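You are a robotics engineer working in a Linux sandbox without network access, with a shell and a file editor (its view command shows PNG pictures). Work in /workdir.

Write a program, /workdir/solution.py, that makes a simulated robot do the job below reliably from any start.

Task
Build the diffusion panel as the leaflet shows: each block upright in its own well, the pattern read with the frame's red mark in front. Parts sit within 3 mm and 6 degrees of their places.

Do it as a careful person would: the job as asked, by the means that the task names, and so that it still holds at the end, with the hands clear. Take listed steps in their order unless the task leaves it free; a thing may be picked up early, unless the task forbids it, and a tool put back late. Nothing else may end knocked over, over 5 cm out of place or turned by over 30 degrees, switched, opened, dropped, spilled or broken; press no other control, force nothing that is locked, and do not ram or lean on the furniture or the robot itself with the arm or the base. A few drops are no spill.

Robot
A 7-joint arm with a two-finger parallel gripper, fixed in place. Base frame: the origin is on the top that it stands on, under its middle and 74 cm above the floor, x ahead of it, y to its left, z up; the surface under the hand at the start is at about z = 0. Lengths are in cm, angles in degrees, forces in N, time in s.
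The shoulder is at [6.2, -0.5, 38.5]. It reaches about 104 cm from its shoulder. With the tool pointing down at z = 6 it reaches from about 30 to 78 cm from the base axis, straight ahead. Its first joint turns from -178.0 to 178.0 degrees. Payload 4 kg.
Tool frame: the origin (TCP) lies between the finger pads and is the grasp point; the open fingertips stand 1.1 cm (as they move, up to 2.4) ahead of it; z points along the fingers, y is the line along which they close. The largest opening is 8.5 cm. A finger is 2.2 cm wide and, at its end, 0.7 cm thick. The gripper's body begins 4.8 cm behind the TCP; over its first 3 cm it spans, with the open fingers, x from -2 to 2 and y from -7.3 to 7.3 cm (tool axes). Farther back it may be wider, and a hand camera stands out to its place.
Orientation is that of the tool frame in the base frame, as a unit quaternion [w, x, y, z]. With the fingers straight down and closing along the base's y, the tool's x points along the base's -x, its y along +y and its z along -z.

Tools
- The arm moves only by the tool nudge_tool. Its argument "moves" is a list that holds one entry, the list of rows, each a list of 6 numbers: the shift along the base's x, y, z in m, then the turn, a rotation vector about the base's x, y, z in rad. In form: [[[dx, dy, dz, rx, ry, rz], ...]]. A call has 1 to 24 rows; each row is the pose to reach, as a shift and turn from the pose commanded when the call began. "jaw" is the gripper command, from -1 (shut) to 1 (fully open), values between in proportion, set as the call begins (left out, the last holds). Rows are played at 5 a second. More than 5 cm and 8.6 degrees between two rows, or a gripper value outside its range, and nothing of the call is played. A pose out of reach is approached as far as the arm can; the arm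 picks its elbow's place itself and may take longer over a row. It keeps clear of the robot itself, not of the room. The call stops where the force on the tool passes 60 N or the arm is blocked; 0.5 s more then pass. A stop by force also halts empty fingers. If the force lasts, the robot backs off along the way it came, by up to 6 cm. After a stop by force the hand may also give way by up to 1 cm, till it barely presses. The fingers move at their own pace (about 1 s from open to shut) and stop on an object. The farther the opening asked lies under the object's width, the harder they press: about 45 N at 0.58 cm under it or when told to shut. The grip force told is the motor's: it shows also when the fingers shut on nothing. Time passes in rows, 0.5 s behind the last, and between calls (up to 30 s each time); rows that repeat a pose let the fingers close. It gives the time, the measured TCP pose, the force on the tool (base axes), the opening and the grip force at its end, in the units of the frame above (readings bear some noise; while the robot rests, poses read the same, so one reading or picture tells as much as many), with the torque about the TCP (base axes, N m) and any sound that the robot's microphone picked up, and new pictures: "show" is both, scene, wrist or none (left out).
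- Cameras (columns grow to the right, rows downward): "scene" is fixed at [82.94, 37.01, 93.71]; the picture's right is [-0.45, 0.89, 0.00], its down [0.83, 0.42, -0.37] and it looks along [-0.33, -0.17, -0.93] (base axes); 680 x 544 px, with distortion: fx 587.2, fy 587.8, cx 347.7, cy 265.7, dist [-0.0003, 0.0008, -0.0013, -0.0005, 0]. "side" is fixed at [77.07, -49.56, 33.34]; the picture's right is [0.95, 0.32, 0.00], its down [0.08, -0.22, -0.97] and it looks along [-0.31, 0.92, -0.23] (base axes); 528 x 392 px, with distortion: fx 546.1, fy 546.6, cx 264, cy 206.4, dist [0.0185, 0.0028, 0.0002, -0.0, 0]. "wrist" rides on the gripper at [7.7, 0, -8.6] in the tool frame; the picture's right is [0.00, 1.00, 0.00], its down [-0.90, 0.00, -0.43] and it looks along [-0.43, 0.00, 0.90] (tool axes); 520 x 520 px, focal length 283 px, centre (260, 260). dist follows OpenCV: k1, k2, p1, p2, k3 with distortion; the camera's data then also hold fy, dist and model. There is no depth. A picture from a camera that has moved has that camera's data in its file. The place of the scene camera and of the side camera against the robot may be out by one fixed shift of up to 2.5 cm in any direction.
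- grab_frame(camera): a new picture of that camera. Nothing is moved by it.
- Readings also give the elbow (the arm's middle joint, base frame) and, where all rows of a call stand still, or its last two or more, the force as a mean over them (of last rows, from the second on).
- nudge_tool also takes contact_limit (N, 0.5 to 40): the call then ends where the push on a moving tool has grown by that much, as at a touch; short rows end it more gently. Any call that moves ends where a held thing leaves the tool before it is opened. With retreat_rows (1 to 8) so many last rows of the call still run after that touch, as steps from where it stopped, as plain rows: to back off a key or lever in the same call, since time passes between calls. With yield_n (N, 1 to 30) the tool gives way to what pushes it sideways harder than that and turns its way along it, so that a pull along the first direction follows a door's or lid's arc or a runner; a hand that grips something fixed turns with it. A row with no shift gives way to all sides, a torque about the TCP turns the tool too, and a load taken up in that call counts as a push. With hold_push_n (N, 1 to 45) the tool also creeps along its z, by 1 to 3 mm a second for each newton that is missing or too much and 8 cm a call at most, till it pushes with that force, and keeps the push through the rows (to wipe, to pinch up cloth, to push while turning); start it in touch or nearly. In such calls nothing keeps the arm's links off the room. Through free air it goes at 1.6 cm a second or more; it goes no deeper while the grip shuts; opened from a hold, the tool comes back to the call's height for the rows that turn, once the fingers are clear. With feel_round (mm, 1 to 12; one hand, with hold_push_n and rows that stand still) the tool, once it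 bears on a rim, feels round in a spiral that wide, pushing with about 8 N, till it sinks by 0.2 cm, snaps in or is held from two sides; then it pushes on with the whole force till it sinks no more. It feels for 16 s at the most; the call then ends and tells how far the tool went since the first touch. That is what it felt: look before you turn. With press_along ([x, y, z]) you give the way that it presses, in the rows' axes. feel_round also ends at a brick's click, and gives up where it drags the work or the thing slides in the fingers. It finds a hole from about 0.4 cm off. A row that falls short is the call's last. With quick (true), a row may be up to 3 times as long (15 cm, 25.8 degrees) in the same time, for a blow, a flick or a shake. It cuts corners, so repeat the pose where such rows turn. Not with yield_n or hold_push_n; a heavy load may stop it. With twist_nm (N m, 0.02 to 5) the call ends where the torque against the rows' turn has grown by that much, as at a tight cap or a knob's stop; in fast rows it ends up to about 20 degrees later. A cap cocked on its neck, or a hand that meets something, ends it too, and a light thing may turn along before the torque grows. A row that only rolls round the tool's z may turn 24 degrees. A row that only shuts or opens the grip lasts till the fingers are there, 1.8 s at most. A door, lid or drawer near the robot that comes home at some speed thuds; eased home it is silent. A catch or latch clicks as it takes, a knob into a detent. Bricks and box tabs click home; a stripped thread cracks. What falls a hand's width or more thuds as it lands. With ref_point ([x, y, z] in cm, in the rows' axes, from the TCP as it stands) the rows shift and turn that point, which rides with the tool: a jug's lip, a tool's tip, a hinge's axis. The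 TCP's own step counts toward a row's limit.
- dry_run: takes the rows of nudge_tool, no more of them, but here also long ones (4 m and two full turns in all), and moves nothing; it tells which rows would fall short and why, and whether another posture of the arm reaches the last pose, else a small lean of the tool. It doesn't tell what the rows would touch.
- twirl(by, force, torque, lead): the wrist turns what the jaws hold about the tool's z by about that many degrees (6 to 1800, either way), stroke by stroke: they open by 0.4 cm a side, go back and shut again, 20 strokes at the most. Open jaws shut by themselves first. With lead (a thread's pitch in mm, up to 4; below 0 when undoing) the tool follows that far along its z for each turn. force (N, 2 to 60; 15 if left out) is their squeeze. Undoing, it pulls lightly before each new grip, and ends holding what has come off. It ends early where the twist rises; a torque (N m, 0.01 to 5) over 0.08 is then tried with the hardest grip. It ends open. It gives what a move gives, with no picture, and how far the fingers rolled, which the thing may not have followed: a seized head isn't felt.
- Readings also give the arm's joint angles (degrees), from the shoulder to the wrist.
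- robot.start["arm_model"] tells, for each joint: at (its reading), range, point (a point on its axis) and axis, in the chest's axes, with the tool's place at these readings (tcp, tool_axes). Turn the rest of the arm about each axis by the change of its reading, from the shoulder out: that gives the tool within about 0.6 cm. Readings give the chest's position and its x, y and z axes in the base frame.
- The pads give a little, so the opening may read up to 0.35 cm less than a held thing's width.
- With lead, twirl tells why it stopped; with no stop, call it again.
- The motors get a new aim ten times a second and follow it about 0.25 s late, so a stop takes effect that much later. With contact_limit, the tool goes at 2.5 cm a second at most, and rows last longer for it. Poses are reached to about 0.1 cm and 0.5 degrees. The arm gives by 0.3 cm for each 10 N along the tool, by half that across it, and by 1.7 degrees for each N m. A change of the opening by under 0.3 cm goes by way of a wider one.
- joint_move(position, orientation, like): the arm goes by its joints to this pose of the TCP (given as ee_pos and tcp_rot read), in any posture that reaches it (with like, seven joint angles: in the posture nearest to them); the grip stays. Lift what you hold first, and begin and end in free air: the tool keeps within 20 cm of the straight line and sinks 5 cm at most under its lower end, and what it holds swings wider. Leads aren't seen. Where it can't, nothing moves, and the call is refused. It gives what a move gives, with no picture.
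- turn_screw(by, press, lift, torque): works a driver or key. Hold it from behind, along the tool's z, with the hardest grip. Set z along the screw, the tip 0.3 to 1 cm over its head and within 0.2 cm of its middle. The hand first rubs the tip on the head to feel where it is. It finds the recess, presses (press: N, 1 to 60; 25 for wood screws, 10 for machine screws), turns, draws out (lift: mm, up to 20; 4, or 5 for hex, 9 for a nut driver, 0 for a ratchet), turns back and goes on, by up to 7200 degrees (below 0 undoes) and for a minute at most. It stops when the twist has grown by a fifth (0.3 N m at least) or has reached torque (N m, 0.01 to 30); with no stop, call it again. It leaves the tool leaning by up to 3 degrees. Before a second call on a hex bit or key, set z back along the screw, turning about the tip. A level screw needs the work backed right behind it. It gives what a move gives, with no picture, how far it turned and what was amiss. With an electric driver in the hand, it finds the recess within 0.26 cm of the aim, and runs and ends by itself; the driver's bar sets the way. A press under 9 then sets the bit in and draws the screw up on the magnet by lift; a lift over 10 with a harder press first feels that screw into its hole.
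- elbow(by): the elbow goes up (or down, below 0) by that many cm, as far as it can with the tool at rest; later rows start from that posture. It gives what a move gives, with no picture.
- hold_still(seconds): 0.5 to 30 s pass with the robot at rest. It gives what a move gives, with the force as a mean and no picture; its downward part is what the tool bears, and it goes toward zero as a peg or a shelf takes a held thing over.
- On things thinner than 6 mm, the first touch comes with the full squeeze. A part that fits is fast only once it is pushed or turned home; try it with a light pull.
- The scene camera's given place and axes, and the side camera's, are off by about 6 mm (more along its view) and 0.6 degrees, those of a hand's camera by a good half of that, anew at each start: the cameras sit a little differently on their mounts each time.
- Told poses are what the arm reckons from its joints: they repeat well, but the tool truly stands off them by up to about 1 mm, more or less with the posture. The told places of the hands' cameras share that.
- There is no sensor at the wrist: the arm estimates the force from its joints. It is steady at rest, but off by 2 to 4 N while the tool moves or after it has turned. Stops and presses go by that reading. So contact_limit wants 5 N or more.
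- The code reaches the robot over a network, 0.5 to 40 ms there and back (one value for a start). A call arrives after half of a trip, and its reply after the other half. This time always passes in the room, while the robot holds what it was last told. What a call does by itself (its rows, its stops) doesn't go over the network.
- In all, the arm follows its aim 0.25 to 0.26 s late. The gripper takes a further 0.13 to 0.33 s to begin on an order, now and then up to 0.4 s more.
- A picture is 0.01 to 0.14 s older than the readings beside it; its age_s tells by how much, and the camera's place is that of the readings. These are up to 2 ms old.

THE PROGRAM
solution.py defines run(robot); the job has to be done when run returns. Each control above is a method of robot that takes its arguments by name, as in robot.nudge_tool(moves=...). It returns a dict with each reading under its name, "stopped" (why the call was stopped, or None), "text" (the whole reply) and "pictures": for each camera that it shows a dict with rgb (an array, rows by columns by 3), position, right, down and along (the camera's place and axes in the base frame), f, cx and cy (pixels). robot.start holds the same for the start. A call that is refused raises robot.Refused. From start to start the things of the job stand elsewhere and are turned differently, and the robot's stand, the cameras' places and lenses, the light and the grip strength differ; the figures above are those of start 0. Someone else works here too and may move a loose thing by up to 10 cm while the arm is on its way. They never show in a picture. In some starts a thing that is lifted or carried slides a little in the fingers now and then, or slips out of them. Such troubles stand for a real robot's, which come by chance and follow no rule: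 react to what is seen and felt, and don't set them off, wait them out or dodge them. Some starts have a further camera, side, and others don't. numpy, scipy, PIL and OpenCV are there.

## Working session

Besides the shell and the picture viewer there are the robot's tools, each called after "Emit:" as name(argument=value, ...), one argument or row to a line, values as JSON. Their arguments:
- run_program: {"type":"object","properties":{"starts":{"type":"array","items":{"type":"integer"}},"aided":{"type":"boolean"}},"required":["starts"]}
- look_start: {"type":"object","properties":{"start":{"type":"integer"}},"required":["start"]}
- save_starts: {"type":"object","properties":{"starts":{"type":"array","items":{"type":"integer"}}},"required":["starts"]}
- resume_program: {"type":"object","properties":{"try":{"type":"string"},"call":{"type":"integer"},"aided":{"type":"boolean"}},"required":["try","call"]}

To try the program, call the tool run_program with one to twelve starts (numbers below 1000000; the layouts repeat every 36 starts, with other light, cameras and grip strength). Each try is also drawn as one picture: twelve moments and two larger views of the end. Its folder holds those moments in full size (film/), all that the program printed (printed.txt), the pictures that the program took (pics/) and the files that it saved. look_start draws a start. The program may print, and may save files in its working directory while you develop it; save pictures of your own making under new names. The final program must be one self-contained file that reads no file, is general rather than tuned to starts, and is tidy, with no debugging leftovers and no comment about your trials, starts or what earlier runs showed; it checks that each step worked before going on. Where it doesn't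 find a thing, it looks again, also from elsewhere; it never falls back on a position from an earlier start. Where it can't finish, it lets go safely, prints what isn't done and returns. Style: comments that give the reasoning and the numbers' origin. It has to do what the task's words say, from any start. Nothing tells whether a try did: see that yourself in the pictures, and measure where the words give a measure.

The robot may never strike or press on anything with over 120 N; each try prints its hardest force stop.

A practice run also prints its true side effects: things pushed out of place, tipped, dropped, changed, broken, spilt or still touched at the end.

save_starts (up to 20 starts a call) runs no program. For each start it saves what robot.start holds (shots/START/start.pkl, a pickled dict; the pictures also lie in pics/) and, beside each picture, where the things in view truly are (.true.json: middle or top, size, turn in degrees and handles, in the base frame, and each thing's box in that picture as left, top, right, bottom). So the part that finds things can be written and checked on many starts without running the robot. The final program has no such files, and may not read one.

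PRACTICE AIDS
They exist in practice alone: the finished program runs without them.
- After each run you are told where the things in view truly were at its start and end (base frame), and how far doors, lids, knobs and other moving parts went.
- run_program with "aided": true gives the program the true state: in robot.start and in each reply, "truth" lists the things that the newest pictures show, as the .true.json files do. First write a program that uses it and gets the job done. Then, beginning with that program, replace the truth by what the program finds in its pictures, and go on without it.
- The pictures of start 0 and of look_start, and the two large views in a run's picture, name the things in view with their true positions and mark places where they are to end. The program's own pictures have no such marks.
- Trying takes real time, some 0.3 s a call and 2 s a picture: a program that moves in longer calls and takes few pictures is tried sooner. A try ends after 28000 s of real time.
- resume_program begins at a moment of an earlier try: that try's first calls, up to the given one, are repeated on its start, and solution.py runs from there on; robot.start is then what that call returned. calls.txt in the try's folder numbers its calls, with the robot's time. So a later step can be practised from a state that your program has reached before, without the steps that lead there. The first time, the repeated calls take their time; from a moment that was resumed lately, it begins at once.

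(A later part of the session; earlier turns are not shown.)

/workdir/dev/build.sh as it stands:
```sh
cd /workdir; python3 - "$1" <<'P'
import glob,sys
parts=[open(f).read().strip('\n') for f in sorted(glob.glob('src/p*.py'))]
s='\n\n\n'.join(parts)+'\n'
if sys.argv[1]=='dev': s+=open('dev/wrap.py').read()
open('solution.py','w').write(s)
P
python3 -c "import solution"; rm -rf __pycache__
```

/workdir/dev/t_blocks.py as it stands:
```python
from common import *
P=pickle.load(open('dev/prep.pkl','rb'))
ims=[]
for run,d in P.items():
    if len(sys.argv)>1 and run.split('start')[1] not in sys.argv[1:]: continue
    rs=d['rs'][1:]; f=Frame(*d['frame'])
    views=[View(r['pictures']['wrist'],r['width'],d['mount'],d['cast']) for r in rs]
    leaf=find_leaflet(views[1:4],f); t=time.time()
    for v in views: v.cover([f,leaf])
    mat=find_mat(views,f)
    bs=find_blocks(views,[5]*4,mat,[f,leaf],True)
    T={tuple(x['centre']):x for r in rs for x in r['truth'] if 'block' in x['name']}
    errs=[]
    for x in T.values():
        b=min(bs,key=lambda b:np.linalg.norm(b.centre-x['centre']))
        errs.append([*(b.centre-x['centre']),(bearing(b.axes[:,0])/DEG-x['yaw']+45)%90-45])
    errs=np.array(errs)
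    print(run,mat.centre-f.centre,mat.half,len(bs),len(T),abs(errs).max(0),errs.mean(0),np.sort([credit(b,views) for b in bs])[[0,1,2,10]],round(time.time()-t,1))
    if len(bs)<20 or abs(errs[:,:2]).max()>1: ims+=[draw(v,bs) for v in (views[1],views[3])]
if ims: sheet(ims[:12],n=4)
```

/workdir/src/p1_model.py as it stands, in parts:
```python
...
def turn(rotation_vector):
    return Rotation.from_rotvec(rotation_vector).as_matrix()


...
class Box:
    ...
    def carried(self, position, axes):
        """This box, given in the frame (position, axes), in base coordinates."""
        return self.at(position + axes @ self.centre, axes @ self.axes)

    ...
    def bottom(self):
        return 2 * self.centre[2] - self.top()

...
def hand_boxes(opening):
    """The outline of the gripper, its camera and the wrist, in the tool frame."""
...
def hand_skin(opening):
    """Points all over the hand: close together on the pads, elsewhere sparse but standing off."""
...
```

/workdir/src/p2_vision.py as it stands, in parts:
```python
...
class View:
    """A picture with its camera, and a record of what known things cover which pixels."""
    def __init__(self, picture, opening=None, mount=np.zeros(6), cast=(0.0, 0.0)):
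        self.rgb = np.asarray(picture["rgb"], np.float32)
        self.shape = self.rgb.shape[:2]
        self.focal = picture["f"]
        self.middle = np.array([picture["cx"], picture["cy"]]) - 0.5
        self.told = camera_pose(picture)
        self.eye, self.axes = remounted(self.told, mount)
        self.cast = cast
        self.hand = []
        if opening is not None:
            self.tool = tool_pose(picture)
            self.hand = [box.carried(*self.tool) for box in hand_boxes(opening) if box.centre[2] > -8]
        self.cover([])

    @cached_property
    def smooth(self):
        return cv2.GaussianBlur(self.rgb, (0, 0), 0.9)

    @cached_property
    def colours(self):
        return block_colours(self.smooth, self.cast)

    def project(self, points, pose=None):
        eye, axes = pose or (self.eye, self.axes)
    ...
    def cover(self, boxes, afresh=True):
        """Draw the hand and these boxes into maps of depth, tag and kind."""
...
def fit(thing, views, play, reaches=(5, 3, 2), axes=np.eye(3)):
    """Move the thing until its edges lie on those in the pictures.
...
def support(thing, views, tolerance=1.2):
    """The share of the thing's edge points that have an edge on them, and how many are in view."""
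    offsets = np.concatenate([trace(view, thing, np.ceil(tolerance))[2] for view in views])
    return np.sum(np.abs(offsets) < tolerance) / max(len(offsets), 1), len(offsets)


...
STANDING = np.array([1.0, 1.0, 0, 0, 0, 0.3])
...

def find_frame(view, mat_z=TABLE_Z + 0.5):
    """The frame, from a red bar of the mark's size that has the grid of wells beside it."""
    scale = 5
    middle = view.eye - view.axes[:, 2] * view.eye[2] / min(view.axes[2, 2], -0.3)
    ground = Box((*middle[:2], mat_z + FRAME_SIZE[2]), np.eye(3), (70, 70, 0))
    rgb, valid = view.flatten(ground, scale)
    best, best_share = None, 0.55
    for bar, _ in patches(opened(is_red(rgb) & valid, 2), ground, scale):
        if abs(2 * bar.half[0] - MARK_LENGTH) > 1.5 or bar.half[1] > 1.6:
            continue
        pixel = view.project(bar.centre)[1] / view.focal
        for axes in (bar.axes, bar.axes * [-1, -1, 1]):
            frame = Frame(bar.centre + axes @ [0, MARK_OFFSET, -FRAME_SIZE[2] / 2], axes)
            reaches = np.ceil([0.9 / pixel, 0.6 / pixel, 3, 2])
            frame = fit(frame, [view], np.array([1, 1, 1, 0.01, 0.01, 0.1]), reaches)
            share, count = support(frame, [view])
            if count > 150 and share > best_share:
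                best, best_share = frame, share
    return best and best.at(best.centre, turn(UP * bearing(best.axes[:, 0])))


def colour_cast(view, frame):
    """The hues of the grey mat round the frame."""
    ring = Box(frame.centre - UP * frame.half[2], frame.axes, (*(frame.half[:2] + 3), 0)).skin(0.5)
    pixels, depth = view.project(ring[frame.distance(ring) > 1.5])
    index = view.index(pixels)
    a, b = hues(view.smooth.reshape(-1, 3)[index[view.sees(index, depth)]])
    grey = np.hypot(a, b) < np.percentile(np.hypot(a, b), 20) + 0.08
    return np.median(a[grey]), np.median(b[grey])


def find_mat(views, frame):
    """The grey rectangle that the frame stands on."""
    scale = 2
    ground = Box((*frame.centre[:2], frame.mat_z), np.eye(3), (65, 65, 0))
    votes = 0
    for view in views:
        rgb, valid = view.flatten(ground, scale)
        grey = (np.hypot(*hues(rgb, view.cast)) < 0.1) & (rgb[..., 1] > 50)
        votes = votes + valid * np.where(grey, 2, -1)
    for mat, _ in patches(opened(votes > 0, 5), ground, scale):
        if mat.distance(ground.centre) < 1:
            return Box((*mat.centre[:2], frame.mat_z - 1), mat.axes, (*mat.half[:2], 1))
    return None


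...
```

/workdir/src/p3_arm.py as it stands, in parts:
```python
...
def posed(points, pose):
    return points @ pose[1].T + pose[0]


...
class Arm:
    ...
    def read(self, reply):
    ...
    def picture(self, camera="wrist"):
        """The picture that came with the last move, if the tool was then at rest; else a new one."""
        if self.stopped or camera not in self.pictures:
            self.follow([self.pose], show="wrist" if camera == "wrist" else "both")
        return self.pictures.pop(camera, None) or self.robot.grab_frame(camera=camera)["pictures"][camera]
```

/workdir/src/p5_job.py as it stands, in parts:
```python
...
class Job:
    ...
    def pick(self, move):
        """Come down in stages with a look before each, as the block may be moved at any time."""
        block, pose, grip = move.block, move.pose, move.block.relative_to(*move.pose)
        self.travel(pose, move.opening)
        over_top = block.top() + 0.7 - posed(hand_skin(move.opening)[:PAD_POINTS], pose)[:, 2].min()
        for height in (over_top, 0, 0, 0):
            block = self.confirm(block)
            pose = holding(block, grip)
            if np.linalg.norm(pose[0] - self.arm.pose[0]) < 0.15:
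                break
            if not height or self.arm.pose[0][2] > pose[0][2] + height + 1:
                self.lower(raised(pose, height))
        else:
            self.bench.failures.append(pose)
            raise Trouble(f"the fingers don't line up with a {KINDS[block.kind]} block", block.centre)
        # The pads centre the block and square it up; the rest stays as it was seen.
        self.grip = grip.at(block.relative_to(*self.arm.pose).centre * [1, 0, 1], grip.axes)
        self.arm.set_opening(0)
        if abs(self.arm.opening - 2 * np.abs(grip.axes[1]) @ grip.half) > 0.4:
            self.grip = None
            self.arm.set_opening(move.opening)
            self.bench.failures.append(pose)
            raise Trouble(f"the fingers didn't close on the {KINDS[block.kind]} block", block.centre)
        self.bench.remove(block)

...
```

```bash
cd /workdir && python3 - <<'E'
s=open('src/p2_vision.py').read()
s=s.replace('''        self.rgb = np.asarray(picture["rgb"], np.float32)
''','''        self.picture, self.opening = picture, opening
        self.rgb = np.asarray(picture["rgb"], np.float32)
''')
s=s.replace('''    @cached_property
    def smooth(self):''','''    def adjusted(self, mount, cast):
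        return View(self.picture, self.opening, mount, cast)

    @cached_property
    def smooth(self):''')
s=s.replace('''def find_frame(view, mat_z=TABLE_Z + 0.5):
    """The frame, from a red bar of the mark's size that has the grid of wells beside it."""''','''def find_frame(view, mat_z=TABLE_Z + 0.5, load=()):
    """The frame, from a red bar of the mark's size that has the grid of wells beside it.

    `load` holds the blocks that are in the frame already, in its axes; they hide parts of the grid.
    """''')
s=s.replace('''            reaches = np.ceil([0.9''','''            view.cover([block.carried(frame.centre, frame.axes) for block in load])
            reaches = np.ceil([0.9''')
s=s.replace("if count > 150 and share > best_share:","if count > 150 - 5 * len(load) and share > best_share:")
s=s.replace('''def colour_cast(view''','''def follow_frame(views, frame, load):
    """Find a frame again that has been moved, with the blocks in it."""
    best, best_share = frame, 0.5
    for guess in filter(None, [frame] + [find_frame(view, frame.mat_z, load) for view in views]):
        guess = frame.at((*guess.centre[:2], frame.centre[2]), guess.axes)
        for reaches in ((8, 5), (3, 2)):
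            for view in views:
                view.cover([block.carried(guess.centre, guess.axes) for block in load])
            guess = fit(guess, views, STANDING, reaches)
        share, _ = support(guess, views)
        if share > best_share:
            best, best_share = guess, share
    return best


def colour_cast(view''')
s=s.replace('''    """The grey rectangle that the frame stands on."""''','''    """The grey rectangle that the frame stands on; failing that, a wide strip across the arm's way."""''')
s=s.replace('''(*mat.half[:2], 1))
    return None''','''(*mat.half[:2], 1))
    return Box(ground.centre - UP, turn(UP * 90 * DEG), (45, 20, 1))''')
open('src/p2_vision.py','w').write(s)
s=open('src/p5_job.py').read()
s=s.replace("posed(hand_skin(move.opening)[:PAD_POINTS], pose)[:, 2].min()","min(pad.carried(*pose).bottom() for pad in hand_boxes(move.opening)[:2])")
open('src/p5_job.py','w').write(s)
E
bash dev/build.sh dev; python3 dev/t_held.py; sed -i 's/bs=find_blocks(views,\[5\]\*4,mat,\[f,leaf\],True)/bs=find_blocks(views,[5]*4,mat,[f,leaf],True); bs+=find_blocks(views,[5-sum(b.kind==k for b in bs) for k in range(4)],mat,[f,leaf]+bs,True)/' dev/t_blocks.py; python3 dev/t_blocks.py
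```

```text
runs/005_start0
[  1.54  -0.11  -0.    -0.27  -0.02  -0.01   0.     0.87   0.99 111.38  -0.11   0.     0.14   0.    -0.09  -0.02] 
 [ 1.08  0.07  0.04  0.84  0.03  0.01  0.01  0.1   0.01 36.79  0.15  0.01  0.21  0.    1.6   0.03]
runs/005_start4
[  1.57  -0.06   0.    -0.01   0.02  -0.03  -0.01   0.87   0.96 130.29  -0.04   0.     0.12   0.     0.16  -0.01] 
 [ 1.18  0.05  0.03  0.05  0.03  0.02  0.02  0.07  0.02 24.66  0.05  0.01  0.04  0.    0.3   0.03]
runs/006_start1
[  0.43  -0.04   0.04  -0.01   0.01   0.04   0.     0.89   0.97 127.43   0.08   0.01  -0.01   0.    -0.07   0.01] 
 [ 0.49  0.04  0.05  0.04  0.02  0.01  0.01  0.07  0.02 34.55  0.42  0.    0.22  0.    0.5   0.02]
runs/006_start12
[  1.43  -0.02  -0.02   0.02   0.02  -0.01   0.01   0.87   0.98 110.79  -0.03   0.     0.05   0.     0.1   -0.  ] 
 [ 1.12  0.05  0.03  0.05  0.02  0.02  0.01  0.05  0.02 38.49  0.05  0.01  0.06  0.    0.44  0.05]
runs/006_start15
[  1.31  -0.07  -0.     0.02  -0.01  -0.    -0.03   0.83   0.98 103.23  -0.05   0.03   0.03  -0.     0.25   0.01] 
 [ 1.07  0.04  0.03  0.05  0.02  0.02  0.01  0.07  0.02 30.33  0.06  0.01  0.05  0.    0.34  0.03]
runs/006_start17
[  1.38  -0.05  -0.02   0.03   0.01   0.01  -0.01   0.91   0.98 106.92  -0.06  -0.01   0.18  -0.     0.17  -0.03] 
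 [ 1.15  0.03  0.04  0.04  0.03  0.02  0.02  0.04  0.02 36.29  0.09  0.01  0.11  0.    0.36  0.03]
runs/006_start2
[  1.43  -0.05  -0.01   0.03   0.04   0.01   0.01   0.85   0.99 109.79  -0.01  -0.01   0.13   0.     0.03  -0.02] 
 [ 1.12  0.04  0.03  0.05  0.03  0.01  0.01  0.06  0.01 41.53  0.02  0.01  0.09  0.    0.11  0.03]
runs/006_start21
[  1.43  -0.05   0.     0.03  -0.01   0.01  -0.     0.85   0.96 130.71  -0.03   0.01   0.02   0.     0.13  -0.  ] 
 [ 1.12  0.05  0.03  0.05  0.01  0.01  0.02  0.04  0.07 29.64  0.09  0.01  0.22  0.    0.45  0.03]
runs/006_start25
[  1.53  -0.     0.03   0.01  -0.02   0.03   0.01   0.85   0.98 109.53  -0.14   0.01   0.14  -0.     0.06   0.01] 
 [ 1.15  0.06  0.03  0.07  0.03  0.02  0.02  0.08  0.02 43.81  0.1   0.02  0.09  0.    0.49  0.04]
runs/006_start3
[  1.31  -0.02  -0.03   0.01  -0.     0.02   0.     0.85   0.98 108.    -0.02  -0.03   0.04   0.     0.08  -0.02] 
 [ 1.07  0.06  0.04  0.07  0.02  0.02  0.01  0.05  0.02 37.53  0.03  0.01  0.05  0.    0.18  0.03]
runs/006_start35
[  1.43  -0.05  -0.03   0.01   0.01   0.    -0.     0.88   0.98 109.36  -0.03  -0.     0.06   0.     0.34  -0.01] 
 [ 1.12  0.05  0.04  0.05  0.02  0.01  0.01  0.06  0.02 36.89  0.05  0.01  0.16  0.    0.57  0.04]
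runs/006_start7
[  1.27  -0.04   0.03   0.     0.02  -0.02   0.     0.83   0.96 114.55  -0.03   0.02   0.01  -0.     0.41  -0.  ] 
 [ 1.14  0.07  0.03  0.08  0.02  0.02  0.01  0.06  0.04 34.6   0.13  0.01  0.3   0.    0.61  0.03]
runs/005_start0 [ 3.5  -0.25 -2.25] [39.75 16.    1.  ] 19 15 [ 0.48  5.23  1.13 14.09] [-0.01 -0.21 -0.19 -0.85] [0.69 0.81 0.89 0.98] 6.9
runs/005_start4 [ 4.   -3.75 -2.25] [39.75 16.    1.  ] 20 15 [0.06 0.64 0.05 1.4 ] [ 0.03 -0.09 -0.04  0.08] [0.76 0.86 0.9  0.97] 5.6
runs/006_start1 [ 3.5   0.   -2.25] [39.5 16.   1. ] 20 15 [0.05 0.45 0.04 1.72] [-0.02 -0.07 -0.04 -0.21] [0.7  0.85 0.86 0.98] 6.2
runs/006_start12 [ 3.5   0.   -2.25] [39.5 16.   1. ] 19 15 [ 0.56  5.67  1.02 43.75] [-0.06 -0.42 -0.09 -3.21] [0.79 0.88 0.89 0.97] 6.8
runs/006_start15 [ 3.5   0.   -2.25] [39.5 16.   1. ] 20 15 [0.05 0.14 0.03 1.49] [-0.01 -0.04  0.03 -0.12] [0.84 0.87 0.9  0.97] 6.1
runs/006_start17 [ 3.5   0.   -2.25] [39.5 16.   1. ] 20 16 [ 0.62  0.95  0.11 36.22] [ 0.02  0.12 -0.11  2.03] [0.81 0.85 0.86 0.98] 6.0
runs/006_start2 [ 3.5   0.   -2.25] [39.5 16.   1. ] 20 15 [0.03 0.1  0.11 0.93] [-0.   -0.05 -0.11 -0.12] [0.86 0.87 0.88 0.98] 6.0
runs/006_start21 [ 3.25 -2.75 -2.25] [39.75 16.25  1.  ] 20 16 [1.18 1.67 0.97 7.18] [-0.04  0.1  -0.03 -0.49] [0.81 0.89 0.91 0.98] 5.1
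runs/006_start25 [ 3.52 -0.1  -2.25] [39.78 16.37  1.  ] 19 16 [1.58 5.95 1.13 7.1 ] [ 0.04 -0.37 -0.17  0.47] [0.77 0.87 0.89 0.98] 6.9
runs/006_start3 [ 3.5   0.   -2.25] [39.5 16.   1. ] 20 15 [0.1  0.5  0.39 1.62] [ 0.03  0.01 -0.03 -0.12] [0.84 0.87 0.9  0.97] 6.2
runs/006_start35 [ 1.75  0.75 -2.25] [39.75 16.25  1.  ] 20 15 [0.11 0.2  0.32 1.13] [ 0.06  0.01 -0.03  0.04] [0.66 0.9  0.94 0.99] 6.5
runs/006_start7 [ 3.75  0.   -2.25] [39.5  16.25  1.  ] 19 16 [ 2.15  6.4   2.06 30.11] [-0.16 -0.52 -0.17  1.82] [0.81 0.86 0.9  0.97] 6.7
```

Emit:
run_program(
  starts=[0,1,3,17,21,35],
  aided=true,
)

```text
start 0: the program ran to its end; ended at 422 s after 279 calls; force stops 0; side effects: none; picture: runs/008_start0/film.png
truly, at the start (base frame, cm): panel frame middle [46.8, 27.0, 2.2], turned 90.0 degrees; panel block middle [52.3, 2.0, 3.4], turned 86.0 degrees; panel block middle [45.3, -5.0, 5.4], turned 93.0 degrees; panel block middle [52.3, 45.0, 2.4], turned 91.0 degrees; panel block middle [44.8, 53.7, 4.4], turned 169.0 degrees; panel block middle [45.3, 9.0, 3.4], turned 87.0 degrees; panel block middle [38.3, 45.0, 4.4], turned 94.0 degrees; panel block middle [59.3, 45.0, 2.4], turned 92.0 degrees; panel block middle [52.3, 52.0, 3.4], turned 90.0 degrees; panel block middle [38.3, 2.0, 5.4], turned 88.0 degrees; panel block middle [59.3, 2.0, 2.4], turned 86.0 degrees; panel block middle [45.3, 59.0, 5.4], turned 93.0 degrees; panel block middle [51.0, -3.6, 4.4], turned 84.0 degrees; panel block middle [52.3, 59.0, 5.4], turned 89.0 degrees; panel block middle [57.9, 10.3, 2.4], turned 1.0 degrees; panel block middle [36.7, 8.5, 4.4], turned -45.0 degrees
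truly, at the end (base frame, cm): panel frame middle [46.8, 27.0, 2.2], turned 90.0 degrees; panel block middle [52.3, 2.0, 3.4], turned 86.0 degrees; panel block middle [45.3, -5.0, 5.4], turned 93.0 degrees; panel block middle [44.8, 22.9, 3.9], turned 90.0 degrees; panel block middle [44.8, 53.7, 4.4], turned 169.0 degrees; panel block middle [45.3, 9.0, 3.4], turned 87.0 degrees; panel block middle [38.3, 45.0, 4.4], turned 94.0 degrees; panel block middle [48.9, 31.1, 3.9], turned 180.0 degrees; panel block middle [52.3, 52.0, 3.4], turned 90.0 degrees; panel block middle [38.3, 2.0, 5.4], turned 88.0 degrees; panel block middle [53.0, 18.8, 3.9], turned 180.0 degrees; panel block middle [45.3, 59.0, 5.4], turned 93.0 degrees; panel block middle [59.3, -4.9, 4.4], turned 90.0 degrees; panel block middle [52.3, 59.0, 5.4], turned 89.0 degrees; panel block middle [40.7, 27.0, 3.9], turned 0.0 degrees; panel block middle [36.7, 8.5, 4.4], turned -45.0 degrees
 didn't get through (out of reach).
[246] Looking again, as the hand didn't get through (out of reach).
[247] Looking again, as the hand didn't get through (out of reach).
[248] Looking again, as the hand didn't get through (out of reach).
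[249] Looking again, as the hand didn't get through (out of reach).
[250] Looking again, as the hand didn't get through (out of reach).
[251] Looking again, as the hand didn't get through (out of reach).
[252] Looking again, as the hand didn't get through (out of reach).
[253] Looking again, as the hand didn't get through (out of reach).
[254] Looking again, as the hand didn't get through (out of reach).
[255] Looking again, as the hand didn't get through (out of reach).
[256] Looking again, as the hand didn't get through (out of reach).
[257] Looking again, as the hand didn't get through (out of reach).
[258] Looking again, as the hand didn't get through (out of reach).
[259] Looking again, as the hand didn't get through (out of reach).
[260] Looking again, as the hand didn't get through (out of reach).
[261] Looking again, as the hand didn't get through (out of reach).
[262] Looking again, as the hand didn't get through (out of reach).
[263] Looking again, as the hand didn't get through (out of reach).
[264] Looking again, as the hand didn't get through (out of reach).
[265] Looking again, as the hand didn't get through (out of reach).
[266] Looking again, as the hand didn't get through (out of reach).
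[267] Looking again, as the hand didn't get through (out of reach).
[268] Looking again, as the hand didn't get through (out of reach).
[269] Looking again, as the hand didn't get through (out of reach).
[270] Looking again, as the hand didn't get through (out of reach).
[271] Looking again, as the hand didn't get through (out of reach).
[272] Looking again, as the hand didn't get through (out of reach).
[273] Looking again, as the hand didn't get through (out of reach).
[274] Looking again, as the hand didn't get through (out of reach).
[275] Looking again, as the hand didn't get through (out of reach).
[276] Looking again, as the hand didn't get through (out of reach).
[277] Looking again, as the hand didn't get through (out of reach).
[278] Looking again, as the hand didn't get through (out of reach).
[279] Not done: no block in the wells [(0, 0), (0, 1), (0, 3), (0, 4), (1, 0), (1, 2), (1, 3), (2, 0), (2, 1), (2, 2), (2, 4), (3, 1), (3, 2), (3, 3), (3, 4)] (row from the back, column from the left).
retries 11 cpu 32

start 1: the program ran to its end; ended at 1055 s after 614 calls; force stops 0; side effects: none; picture: runs/008_start1/film.png
truly, at the start (base frame, cm): panel frame middle [41.8, 37.0, 2.2], turned 90.0 degrees; panel block middle [47.3, 12.0, 3.4], turned 86.0 degrees; panel block middle [42.1, 5.6, 5.4], turned 93.0 degrees; panel block middle [47.3, 55.0, 2.4], turned 91.0 degrees; panel block middle [40.3, 62.0, 4.4], turned 89.0 degrees; panel block middle [41.5, 20.1, 3.4], turned -167.0 degrees; panel block middle [34.8, 53.2, 4.4], turned -96.0 degrees; panel block middle [54.3, 55.0, 2.4], turned 92.0 degrees; panel block middle [47.3, 62.0, 3.4], turned 90.0 degrees; panel block middle [33.3, 12.0, 5.4], turned 88.0 degrees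; panel block middle [54.3, 12.0, 2.4], turned 86.0 degrees; panel block middle [40.3, 69.0, 5.4], turned 93.0 degrees; panel block middle [47.3, 5.0, 4.4], turned 91.0 degrees; panel block middle [47.3, 69.0, 5.4], turned 89.0 degrees; panel block middle [54.3, 19.0, 2.4], turned 87.0 degrees; panel block middle [33.3, 19.0, 4.4], turned 94.0 degrees
truly, at the end (base frame, cm): panel frame middle [41.8, 37.0, 2.2], turned 90.0 degrees; panel block middle [39.7, 37.0, 4.9], turned 90.0 degrees; panel block middle [47.9, 45.2, 6.9], turned 90.0 degrees; panel block middle [35.7, 37.0, 3.9], turned 90.0 degrees; panel block middle [43.8, 32.9, 5.9], turned 90.0 degrees; panel block middle [35.6, 28.8, 4.9], turned -90.0 degrees; panel block middle [35.6, 41.1, 5.9], turned -180.0 degrees; panel block middle [43.9, 41.1, 3.9], turned 90.0 degrees; panel block middle [35.6, 45.2, 4.9], turned 90.0 degrees; panel block middle [35.6, 32.9, 6.9], turned 90.0 degrees; panel block middle [48.0, 28.8, 3.9], turned 90.0 degrees; panel block middle [43.8, 28.8, 6.9], turned 0.0 degrees; panel block middle [48.0, 37.0, 5.9], turned 0.0 degrees; panel block middle [43.8, 37.0, 6.9], turned 0.0 degrees; panel block middle [39.8, 45.2, 3.9], turned 90.0 degrees; panel block middle [39.8, 28.8, 5.9], turned 180.0 degrees
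[57] Looking again, as a cream block isn't where it was.
[161] Looking again, as the block won't go into its well.
[219] Looking again, as the block won't go into its well.
[466] Looking again, as the block won't go into its well.
[524] Looking again, as the block won't go into its well.
[614] The panel is built.
retries 29 cpu 86

start 3: the program ran to its end; ended at 485 s after 290 calls; force stops 0; side effects: none; picture: runs/008_start3/film.png
truly, at the start (base frame, cm): panel frame middle [46.8, 27.0, 2.2], turned 90.0 degrees; panel block middle [52.3, 2.0, 3.4], turned 86.0 degrees; panel block middle [45.3, -5.0, 5.4], turned 93.0 degrees; panel block middle [51.4, 43.6, 2.4], turned -40.0 degrees; panel block middle [45.3, 52.0, 4.4], turned 89.0 degrees; panel block middle [45.3, 9.0, 3.4], turned 87.0 degrees; panel block middle [38.3, 45.0, 4.4], turned 94.0 degrees; panel block middle [59.3, 45.0, 2.4], turned 92.0 degrees; panel block middle [53.4, 52.4, 3.4], turned 63.0 degrees; panel block middle [38.3, 2.0, 5.4], turned 88.0 degrees; panel block middle [59.3, 2.0, 2.4], turned 86.0 degrees; panel block middle [45.3, 59.0, 5.4], turned 93.0 degrees; panel block middle [52.3, -5.0, 4.4], turned 91.0 degrees; panel block middle [52.3, 59.0, 5.4], turned 89.0 degrees; panel block middle [59.3, 9.0, 2.4], turned 87.0 degrees; panel block middle [38.3, 9.0, 4.4], turned 94.0 degrees
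truly, at the end (base frame, cm): panel frame middle [46.8, 27.0, 2.2], turned 90.0 degrees; panel block middle [40.6, 35.2, 4.9], turned 90.0 degrees; panel block middle [45.3, -5.0, 5.4], turned 93.0 degrees; panel block middle [40.6, 27.0, 3.9], turned 0.0 degrees; panel block middle [45.3, 52.0, 4.4], turned 89.0 degrees; panel block middle [42.5, 6.0, 2.7], turned -8.0 degrees; panel block middle [38.3, 45.0, 4.4], turned 94.0 degrees; panel block middle [48.9, 31.2, 3.9], turned 180.0 degrees; panel block middle [53.0, 31.1, 4.9], turned 0.0 degrees; panel block middle [38.3, 2.0, 5.4], turned 88.0 degrees; panel block middle [52.9, 18.9, 3.9], turned 90.0 degrees; panel block middle [45.3, 59.0, 5.4], turned 93.0 degrees; panel block middle [52.3, -5.0, 4.4], turned 91.0 degrees; panel block middle [52.3, 59.0, 5.4], turned 89.0 degrees; panel block middle [44.8, 35.2, 3.9], turned 90.0 degrees; panel block middle [38.1, 8.9, 4.4], turned 89.0 degrees

[256] Looking again, as the hand didn't get through (out of reach).
[257] Looking again, as the hand didn't get through (out of reach).
[258] Looking again, as the hand didn't get through (out of reach).
[259] Looking again, as the hand didn't get through (out of reach).
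[260] Looking again, as the hand didn't get through (out of reach).
[261] Looking again, as the hand didn't get through (out of reach).
[262] Looking again, as the hand didn't get through (out of reach).
[263] Looking again, as the hand didn't get through (out of reach).
[264] Looking again, as the hand didn't get through (out of reach).
[265] Looking again, as the hand didn't get through (out of reach).
[266] Looking again, as the hand didn't get through (out of reach).
[267] Looking again, as the hand didn't get through (out of reach).
[268] Looking again, as the hand didn't get through (out of reach).
[269] Looking again, as the hand didn't get through (out of reach).
[270] Looking again, as the hand didn't get through (out of reach).
[271] Looking again, as the hand didn't get through (out of reach).
[272] Looking again, as the hand didn't get through (out of reach).
[273] Looking again, as the hand didn't get through (out of reach).
[274] Looking again, as the hand didn't get through (out of reach).
[275] Looking again, as the hand didn't get through (out of reach).
[276] Looking again, as the hand didn't get through (out of reach).
[277] Looking again, as the hand didn't get through (out of reach).
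[278] Looking again, as the hand didn't get through (out of reach).
[279] Looking again, as the hand didn't get through (out of reach).
[280] Looking again, as the hand didn't get through (out of reach).
[281] Looking again, as the hand didn't get through (out of reach).
[282] Looking again, as the hand didn't get through (out of reach).
[283] Looking again, as the hand didn't get through (out of reach).
[284] Looking again, as the hand didn't get through (out of reach).
[285] Looking again, as the hand didn't get through (out of reach).
[286] Looking again, as the hand didn't get through (out of reach).
[287] Looking again, as the hand didn't get through (out of reach).
[288] Looking again, as the hand didn't get through (out of reach).
[289] Looking again, as the hand didn't get through (out of reach).
[290] Not done: no block in the wells [(0, 1), (0, 3), (1, 0), (1, 2), (1, 3), (2, 0), (2, 1), (2, 2), (2, 4), (3, 2), (3, 4)] (row from the back, column from the left).
retries 5 cpu 39

start 17: the program ran to its end; ended at 1386 s after 802 calls; force stops 0; side effects: none; picture: runs/008_start17/film.png
truly, at the start (base frame, cm): panel frame middle [46.8, 27.0, 2.2], turned 90.0 degrees; panel block middle [52.3, 2.0, 3.4], turned 86.0 degrees; panel block middle [45.3, -5.0, 5.4], turned 93.0 degrees; panel block middle [52.3, 45.0, 2.4], turned 91.0 degrees; panel block middle [45.3, 52.0, 4.4], turned 89.0 degrees; panel block middle [45.3, 9.0, 3.4], turned 87.0 degrees; panel block middle [38.3, 45.0, 4.4], turned 94.0 degrees; panel block middle [59.3, 45.0, 2.4], turned 92.0 degrees; panel block middle [52.3, 52.0, 3.4], turned 90.0 degrees; panel block middle [38.3, 2.0, 5.4], turned 88.0 degrees; panel block middle [60.4, 1.5,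 2.4], turned 127.0 degrees; panel block middle [45.3, 59.0, 5.4], turned 93.0 degrees; panel block middle [51.9, -6.1, 4.4], turned 5.0 degrees; panel block middle [52.3, 59.0, 5.4], turned 89.0 degrees; panel block middle [59.3, 9.0, 2.4], turned 87.0 degrees; panel block middle [38.3, 9.0, 4.4], turned 94.0 degrees
truly, at the end (base frame, cm): panel frame middle [46.8, 26.9, 2.2], turned 90.0 degrees; panel block middle [53.0, 22.9, 4.9], turned 0.0 degrees; panel block middle [52.9, 35.1, 6.9], turned 91.0 degrees; panel block middle [44.8, 22.8, 3.9], turned 90.0 degrees; panel block middle [48.9, 22.9, 5.9], turned 91.0 degrees; panel block middle [40.7, 18.7, 4.9], turned 91.0 degrees; panel block middle [44.8, 18.7, 5.9], turned -180.0 degrees; panel block middle [48.8, 31.1, 3.9], turned -180.0 degrees; panel block middle [44.8, 27.0, 4.9], turned -180.0 degrees; panel block middle [40.7, 22.8, 6.9], turned 90.0 degrees; panel block middle [53.0, 18.8, 3.9], turned 90.0 degrees; panel block middle [48.9, 26.9, 6.9], turned 90.0 degrees; panel block middle [53.0, 27.0, 5.9], turned 0.0 degrees; panel block middle [48.9, 18.7, 6.9], turned 0.0 degrees; panel block middle [44.8, 35.1, 3.9], turned 90.0 degrees; panel block middle [40.7, 31.1, 5.9], turned -180.0 degrees
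[15] Looking again, as a orange block isn't where it was.
[191] Looking again, as the block won't go into its well.
[248] Looking again, as the block won't go into its well.
[267] Looking again, as the hand didn't get through (out of reach).
[282] Looking again, as the hand didn't get through (out of reach).
[414] Looking again, as the block won't go into its well.
[471] Looking again, as the block won't go into its well.
[611] Looking again, as the block won't go into its well.
[618] Looking again, as the hand didn't get through (out of reach).
[635] Looking again, as the hand didn't get through (out of reach).
[668] Looking again, as a orange block has left the fingers.
[696] Looking again, as a orange block has left the fingers.
[763] Looking again, as a brown block has left the fingers.
[802] The panel is built.
retries 38 cpu 127

start 21: the program ran to its end; ended at 1076 s after 620 calls; force stops 0; side effects: none; picture: runs/008_start21/film.png
truly, at the start (base frame, cm): panel frame middle [47.2, 29.9, 2.2], turned 179.0 degrees; panel block middle [52.3, 2.0, 3.4], turned 86.0 degrees; panel block middle [45.3, -5.0, 5.4], turned 93.0 degrees; panel block middle [52.2, 46.0, 2.4], turned 97.0 degrees; panel block middle [45.3, 52.0, 4.4], turned 89.0 degrees; panel block middle [45.3, 9.0, 3.4], turned 87.0 degrees; panel block middle [36.8, 46.3, 4.4], turned 59.0 degrees; panel block middle [59.3, 45.0, 2.4], turned 92.0 degrees; panel block middle [52.3, 52.0, 3.4], turned 90.0 degrees; panel block middle [38.3, 2.0, 5.4], turned 88.0 degrees; panel block middle [58.0, 2.0, 2.4], turned -76.0 degrees; panel block middle [45.3, 59.0, 5.4], turned 93.0 degrees; panel block middle [52.3, -5.0, 4.4], turned 91.0 degrees; panel block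 middle [52.3, 59.0, 5.4], turned 89.0 degrees; panel block middle [58.5, 10.7, 2.4], turned -140.0 degrees; panel block middle [38.3, 9.0, 4.4], turned 94.0 degrees
truly, at the end (base frame, cm): panel frame middle [46.9, 29.9, 2.2], turned 180.0 degrees; panel block middle [42.8, 36.0, 4.9], turned 90.0 degrees; panel block middle [46.8, 32.0, 6.9], turned 90.0 degrees; panel block middle [51.0, 27.9, 3.9], turned 89.0 degrees; panel block middle [51.0, 32.0, 5.9], turned 90.0 degrees; panel block middle [38.7, 23.7, 4.9], turned 90.0 degrees; panel block middle [42.8, 23.7, 5.9], turned 180.0 degrees; panel block middle [46.9, 23.7, 3.9], turned 180.0 degrees; panel block middle [46.9, 27.9, 4.9], turned 0.0 degrees; panel block middle [42.8, 27.9, 6.9], turned 180.0 degrees; panel block middle [55.1, 36.0, 3.9], turned -90.0 degrees; panel block middle [55.1, 31.9, 6.9], turned 90.0 degrees; panel block middle [46.8, 36.0, 5.9], turned 90.0 degrees; panel block middle [38.7, 36.1, 6.9], turned 180.0 degrees; panel block middle [38.7, 27.9, 3.9], turned -180.0 degrees; panel block middle [55.1, 27.8, 5.9], turned -90.0 degrees
[267] Looking again, as the block won't go into its well.
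[412] Looking again, as the block won't go into its well.
[470] Looking again, as the block won't go into its well.
[620] The panel is built.
retries 28 cpu 88

start 35: the program ran to its end; ended at 1739 s after 837 calls; force stops 0; side effects: none; picture: runs/008_start35/film.png
truly, at the start (base frame, cm): panel frame middle [48.7, 26.2, 2.2], turned 103.0 degrees; panel block middle [52.3, 2.0, 3.4], turned 86.0 degrees; panel block middle [45.3, -5.0, 5.4], turned 93.0 degrees; panel block middle [52.3, 45.0, 2.4], turned 91.0 degrees; panel block middle [45.3, 52.0, 4.4], turned 89.0 degrees; panel block middle [45.3, 9.0, 3.4], turned 87.0 degrees; panel block middle [38.3, 45.0, 4.4], turned 94.0 degrees; panel block middle [59.3, 45.0, 2.4], turned 92.0 degrees; panel block middle [52.3, 52.0, 3.4], turned 90.0 degrees; panel block middle [38.3, 2.0, 5.4], turned 88.0 degrees; panel block middle [59.3, 2.0, 2.4], turned 86.0 degrees; panel block middle [45.3, 59.0, 5.4], turned 93.0 degrees; panel block middle [53.6, -3.9, 4.4], turned -62.0 degrees; panel block middle [54.2, 57.7, 5.4], turned -101.0 degrees; panel block middle [59.3, 9.0, 2.4], turned 87.0 degrees; panel block middle [38.3, 9.0, 4.4], turned 94.0 degrees
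truly, at the end (base frame, cm): panel frame middle [49.2, 25.1, 2.2], turned 106.0 degrees; panel block middle [56.6, 23.0, 5.2], turned 106.0 degrees; panel block middle [45.3, -5.0, 5.4], turned 93.0 degrees; panel block middle [43.3, 23.5, 3.9], turned -164.0 degrees; panel block middle [48.9, 33.6, 5.9], turned 106.0 degrees; panel block middle [41.9, 4.4, 2.7], turned 8.0 degrees; panel block middle [57.7, 7.2, 4.4], turned -180.0 degrees; panel block middle [44.9, 32.5, 3.9], turned -164.0 degrees; panel block middle [63.8, -0.2, 3.4], turned 0.0 degrees; panel block middle [43.6, 43.3, 5.4], turned 90.0 degrees; panel block middle [57.3, 19.0, 3.9], turned 106.0 degrees; panel block middle [45.3, 59.0, 5.4], turned 93.0 degrees; panel block middle [55.1, 26.9, 5.9], turned -163.0 degrees; panel block middle [54.2, 57.7, 5.4], turned -101.0 degrees; panel block middle [50.0, 29.7, 3.9], turned 106.0 degrees; panel block middle [54.9, -1.8, 4.4], turned -180.0 degrees
the row's line, as far along as the tool got).
[640] Looking again, as a teal block isn't where it was.
[716] Looking again, as a orange block isn't where it was.
[771] Looking again, as a teal block has left the fingers.
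[776] Looking again, as the hand didn't get through (out of reach).
[780] Looking again, as the hand didn't get through (out of reach).
[797] Looking again, as a teal block isn't where it was.
[802] Looking again, as the hand didn't get through (out of reach).
[806] Looking again, as the hand didn't get through (out of reach).
[811] Looking again, as the hand didn't get through (out of reach).
[812] Looking again, as the hand didn't get through (out of reach).
[813] Looking again, as the hand didn't get through (out of reach).
[814] Looking again, as the hand didn't get through (out of reach).
[815] Looking again, as the hand didn't get through (out of reach).
[816] Looking again, as the hand didn't get through (out of reach).
[817] Looking again, as the hand didn't get through (out of reach).
[818] Looking again, as the hand didn't get through (out of reach).
[819] Looking again, as the hand didn't get through (out of reach).
[820] Looking again, as the hand didn't get through (out of reach).
[821] Looking again, as the hand didn't get through (out of reach).
[822] Looking again, as the hand didn't get through (out of reach).
[823] Looking again, as the hand didn't get through (out of reach).
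[824] Looking again, as the hand didn't get through (out of reach).
[825] Looking again, as the hand didn't get through (out of reach).
[826] Looking again, as the hand didn't get through (out of reach).
[827] Looking again, as the hand didn't get through (out of reach).
[828] Looking again, as the hand didn't get through (out of reach).
[829] Looking again, as the hand didn't get through (out of reach).
[830] Looking again, as the hand didn't get through (out of reach).
[831] Looking again, as the hand didn't get through (out of reach).
[832] Looking again, as the hand didn't get through (out of reach).
[833] Looking again, as the hand didn't get through (out of reach).
[834] Looking again, as the hand didn't get through (out of reach).
[835] Looking again, as the hand didn't get through (out of reach).
[836] Looking again, as the hand didn't get through (out of reach).
[837] Not done: no block in the wells [(0, 0), (0, 1), (0, 3), (1, 0), (1, 2), (1, 3), (2, 0), (2, 2), (3, 1), (3, 4)] (row from the back, column from the left).
retries 27 cpu 342
```

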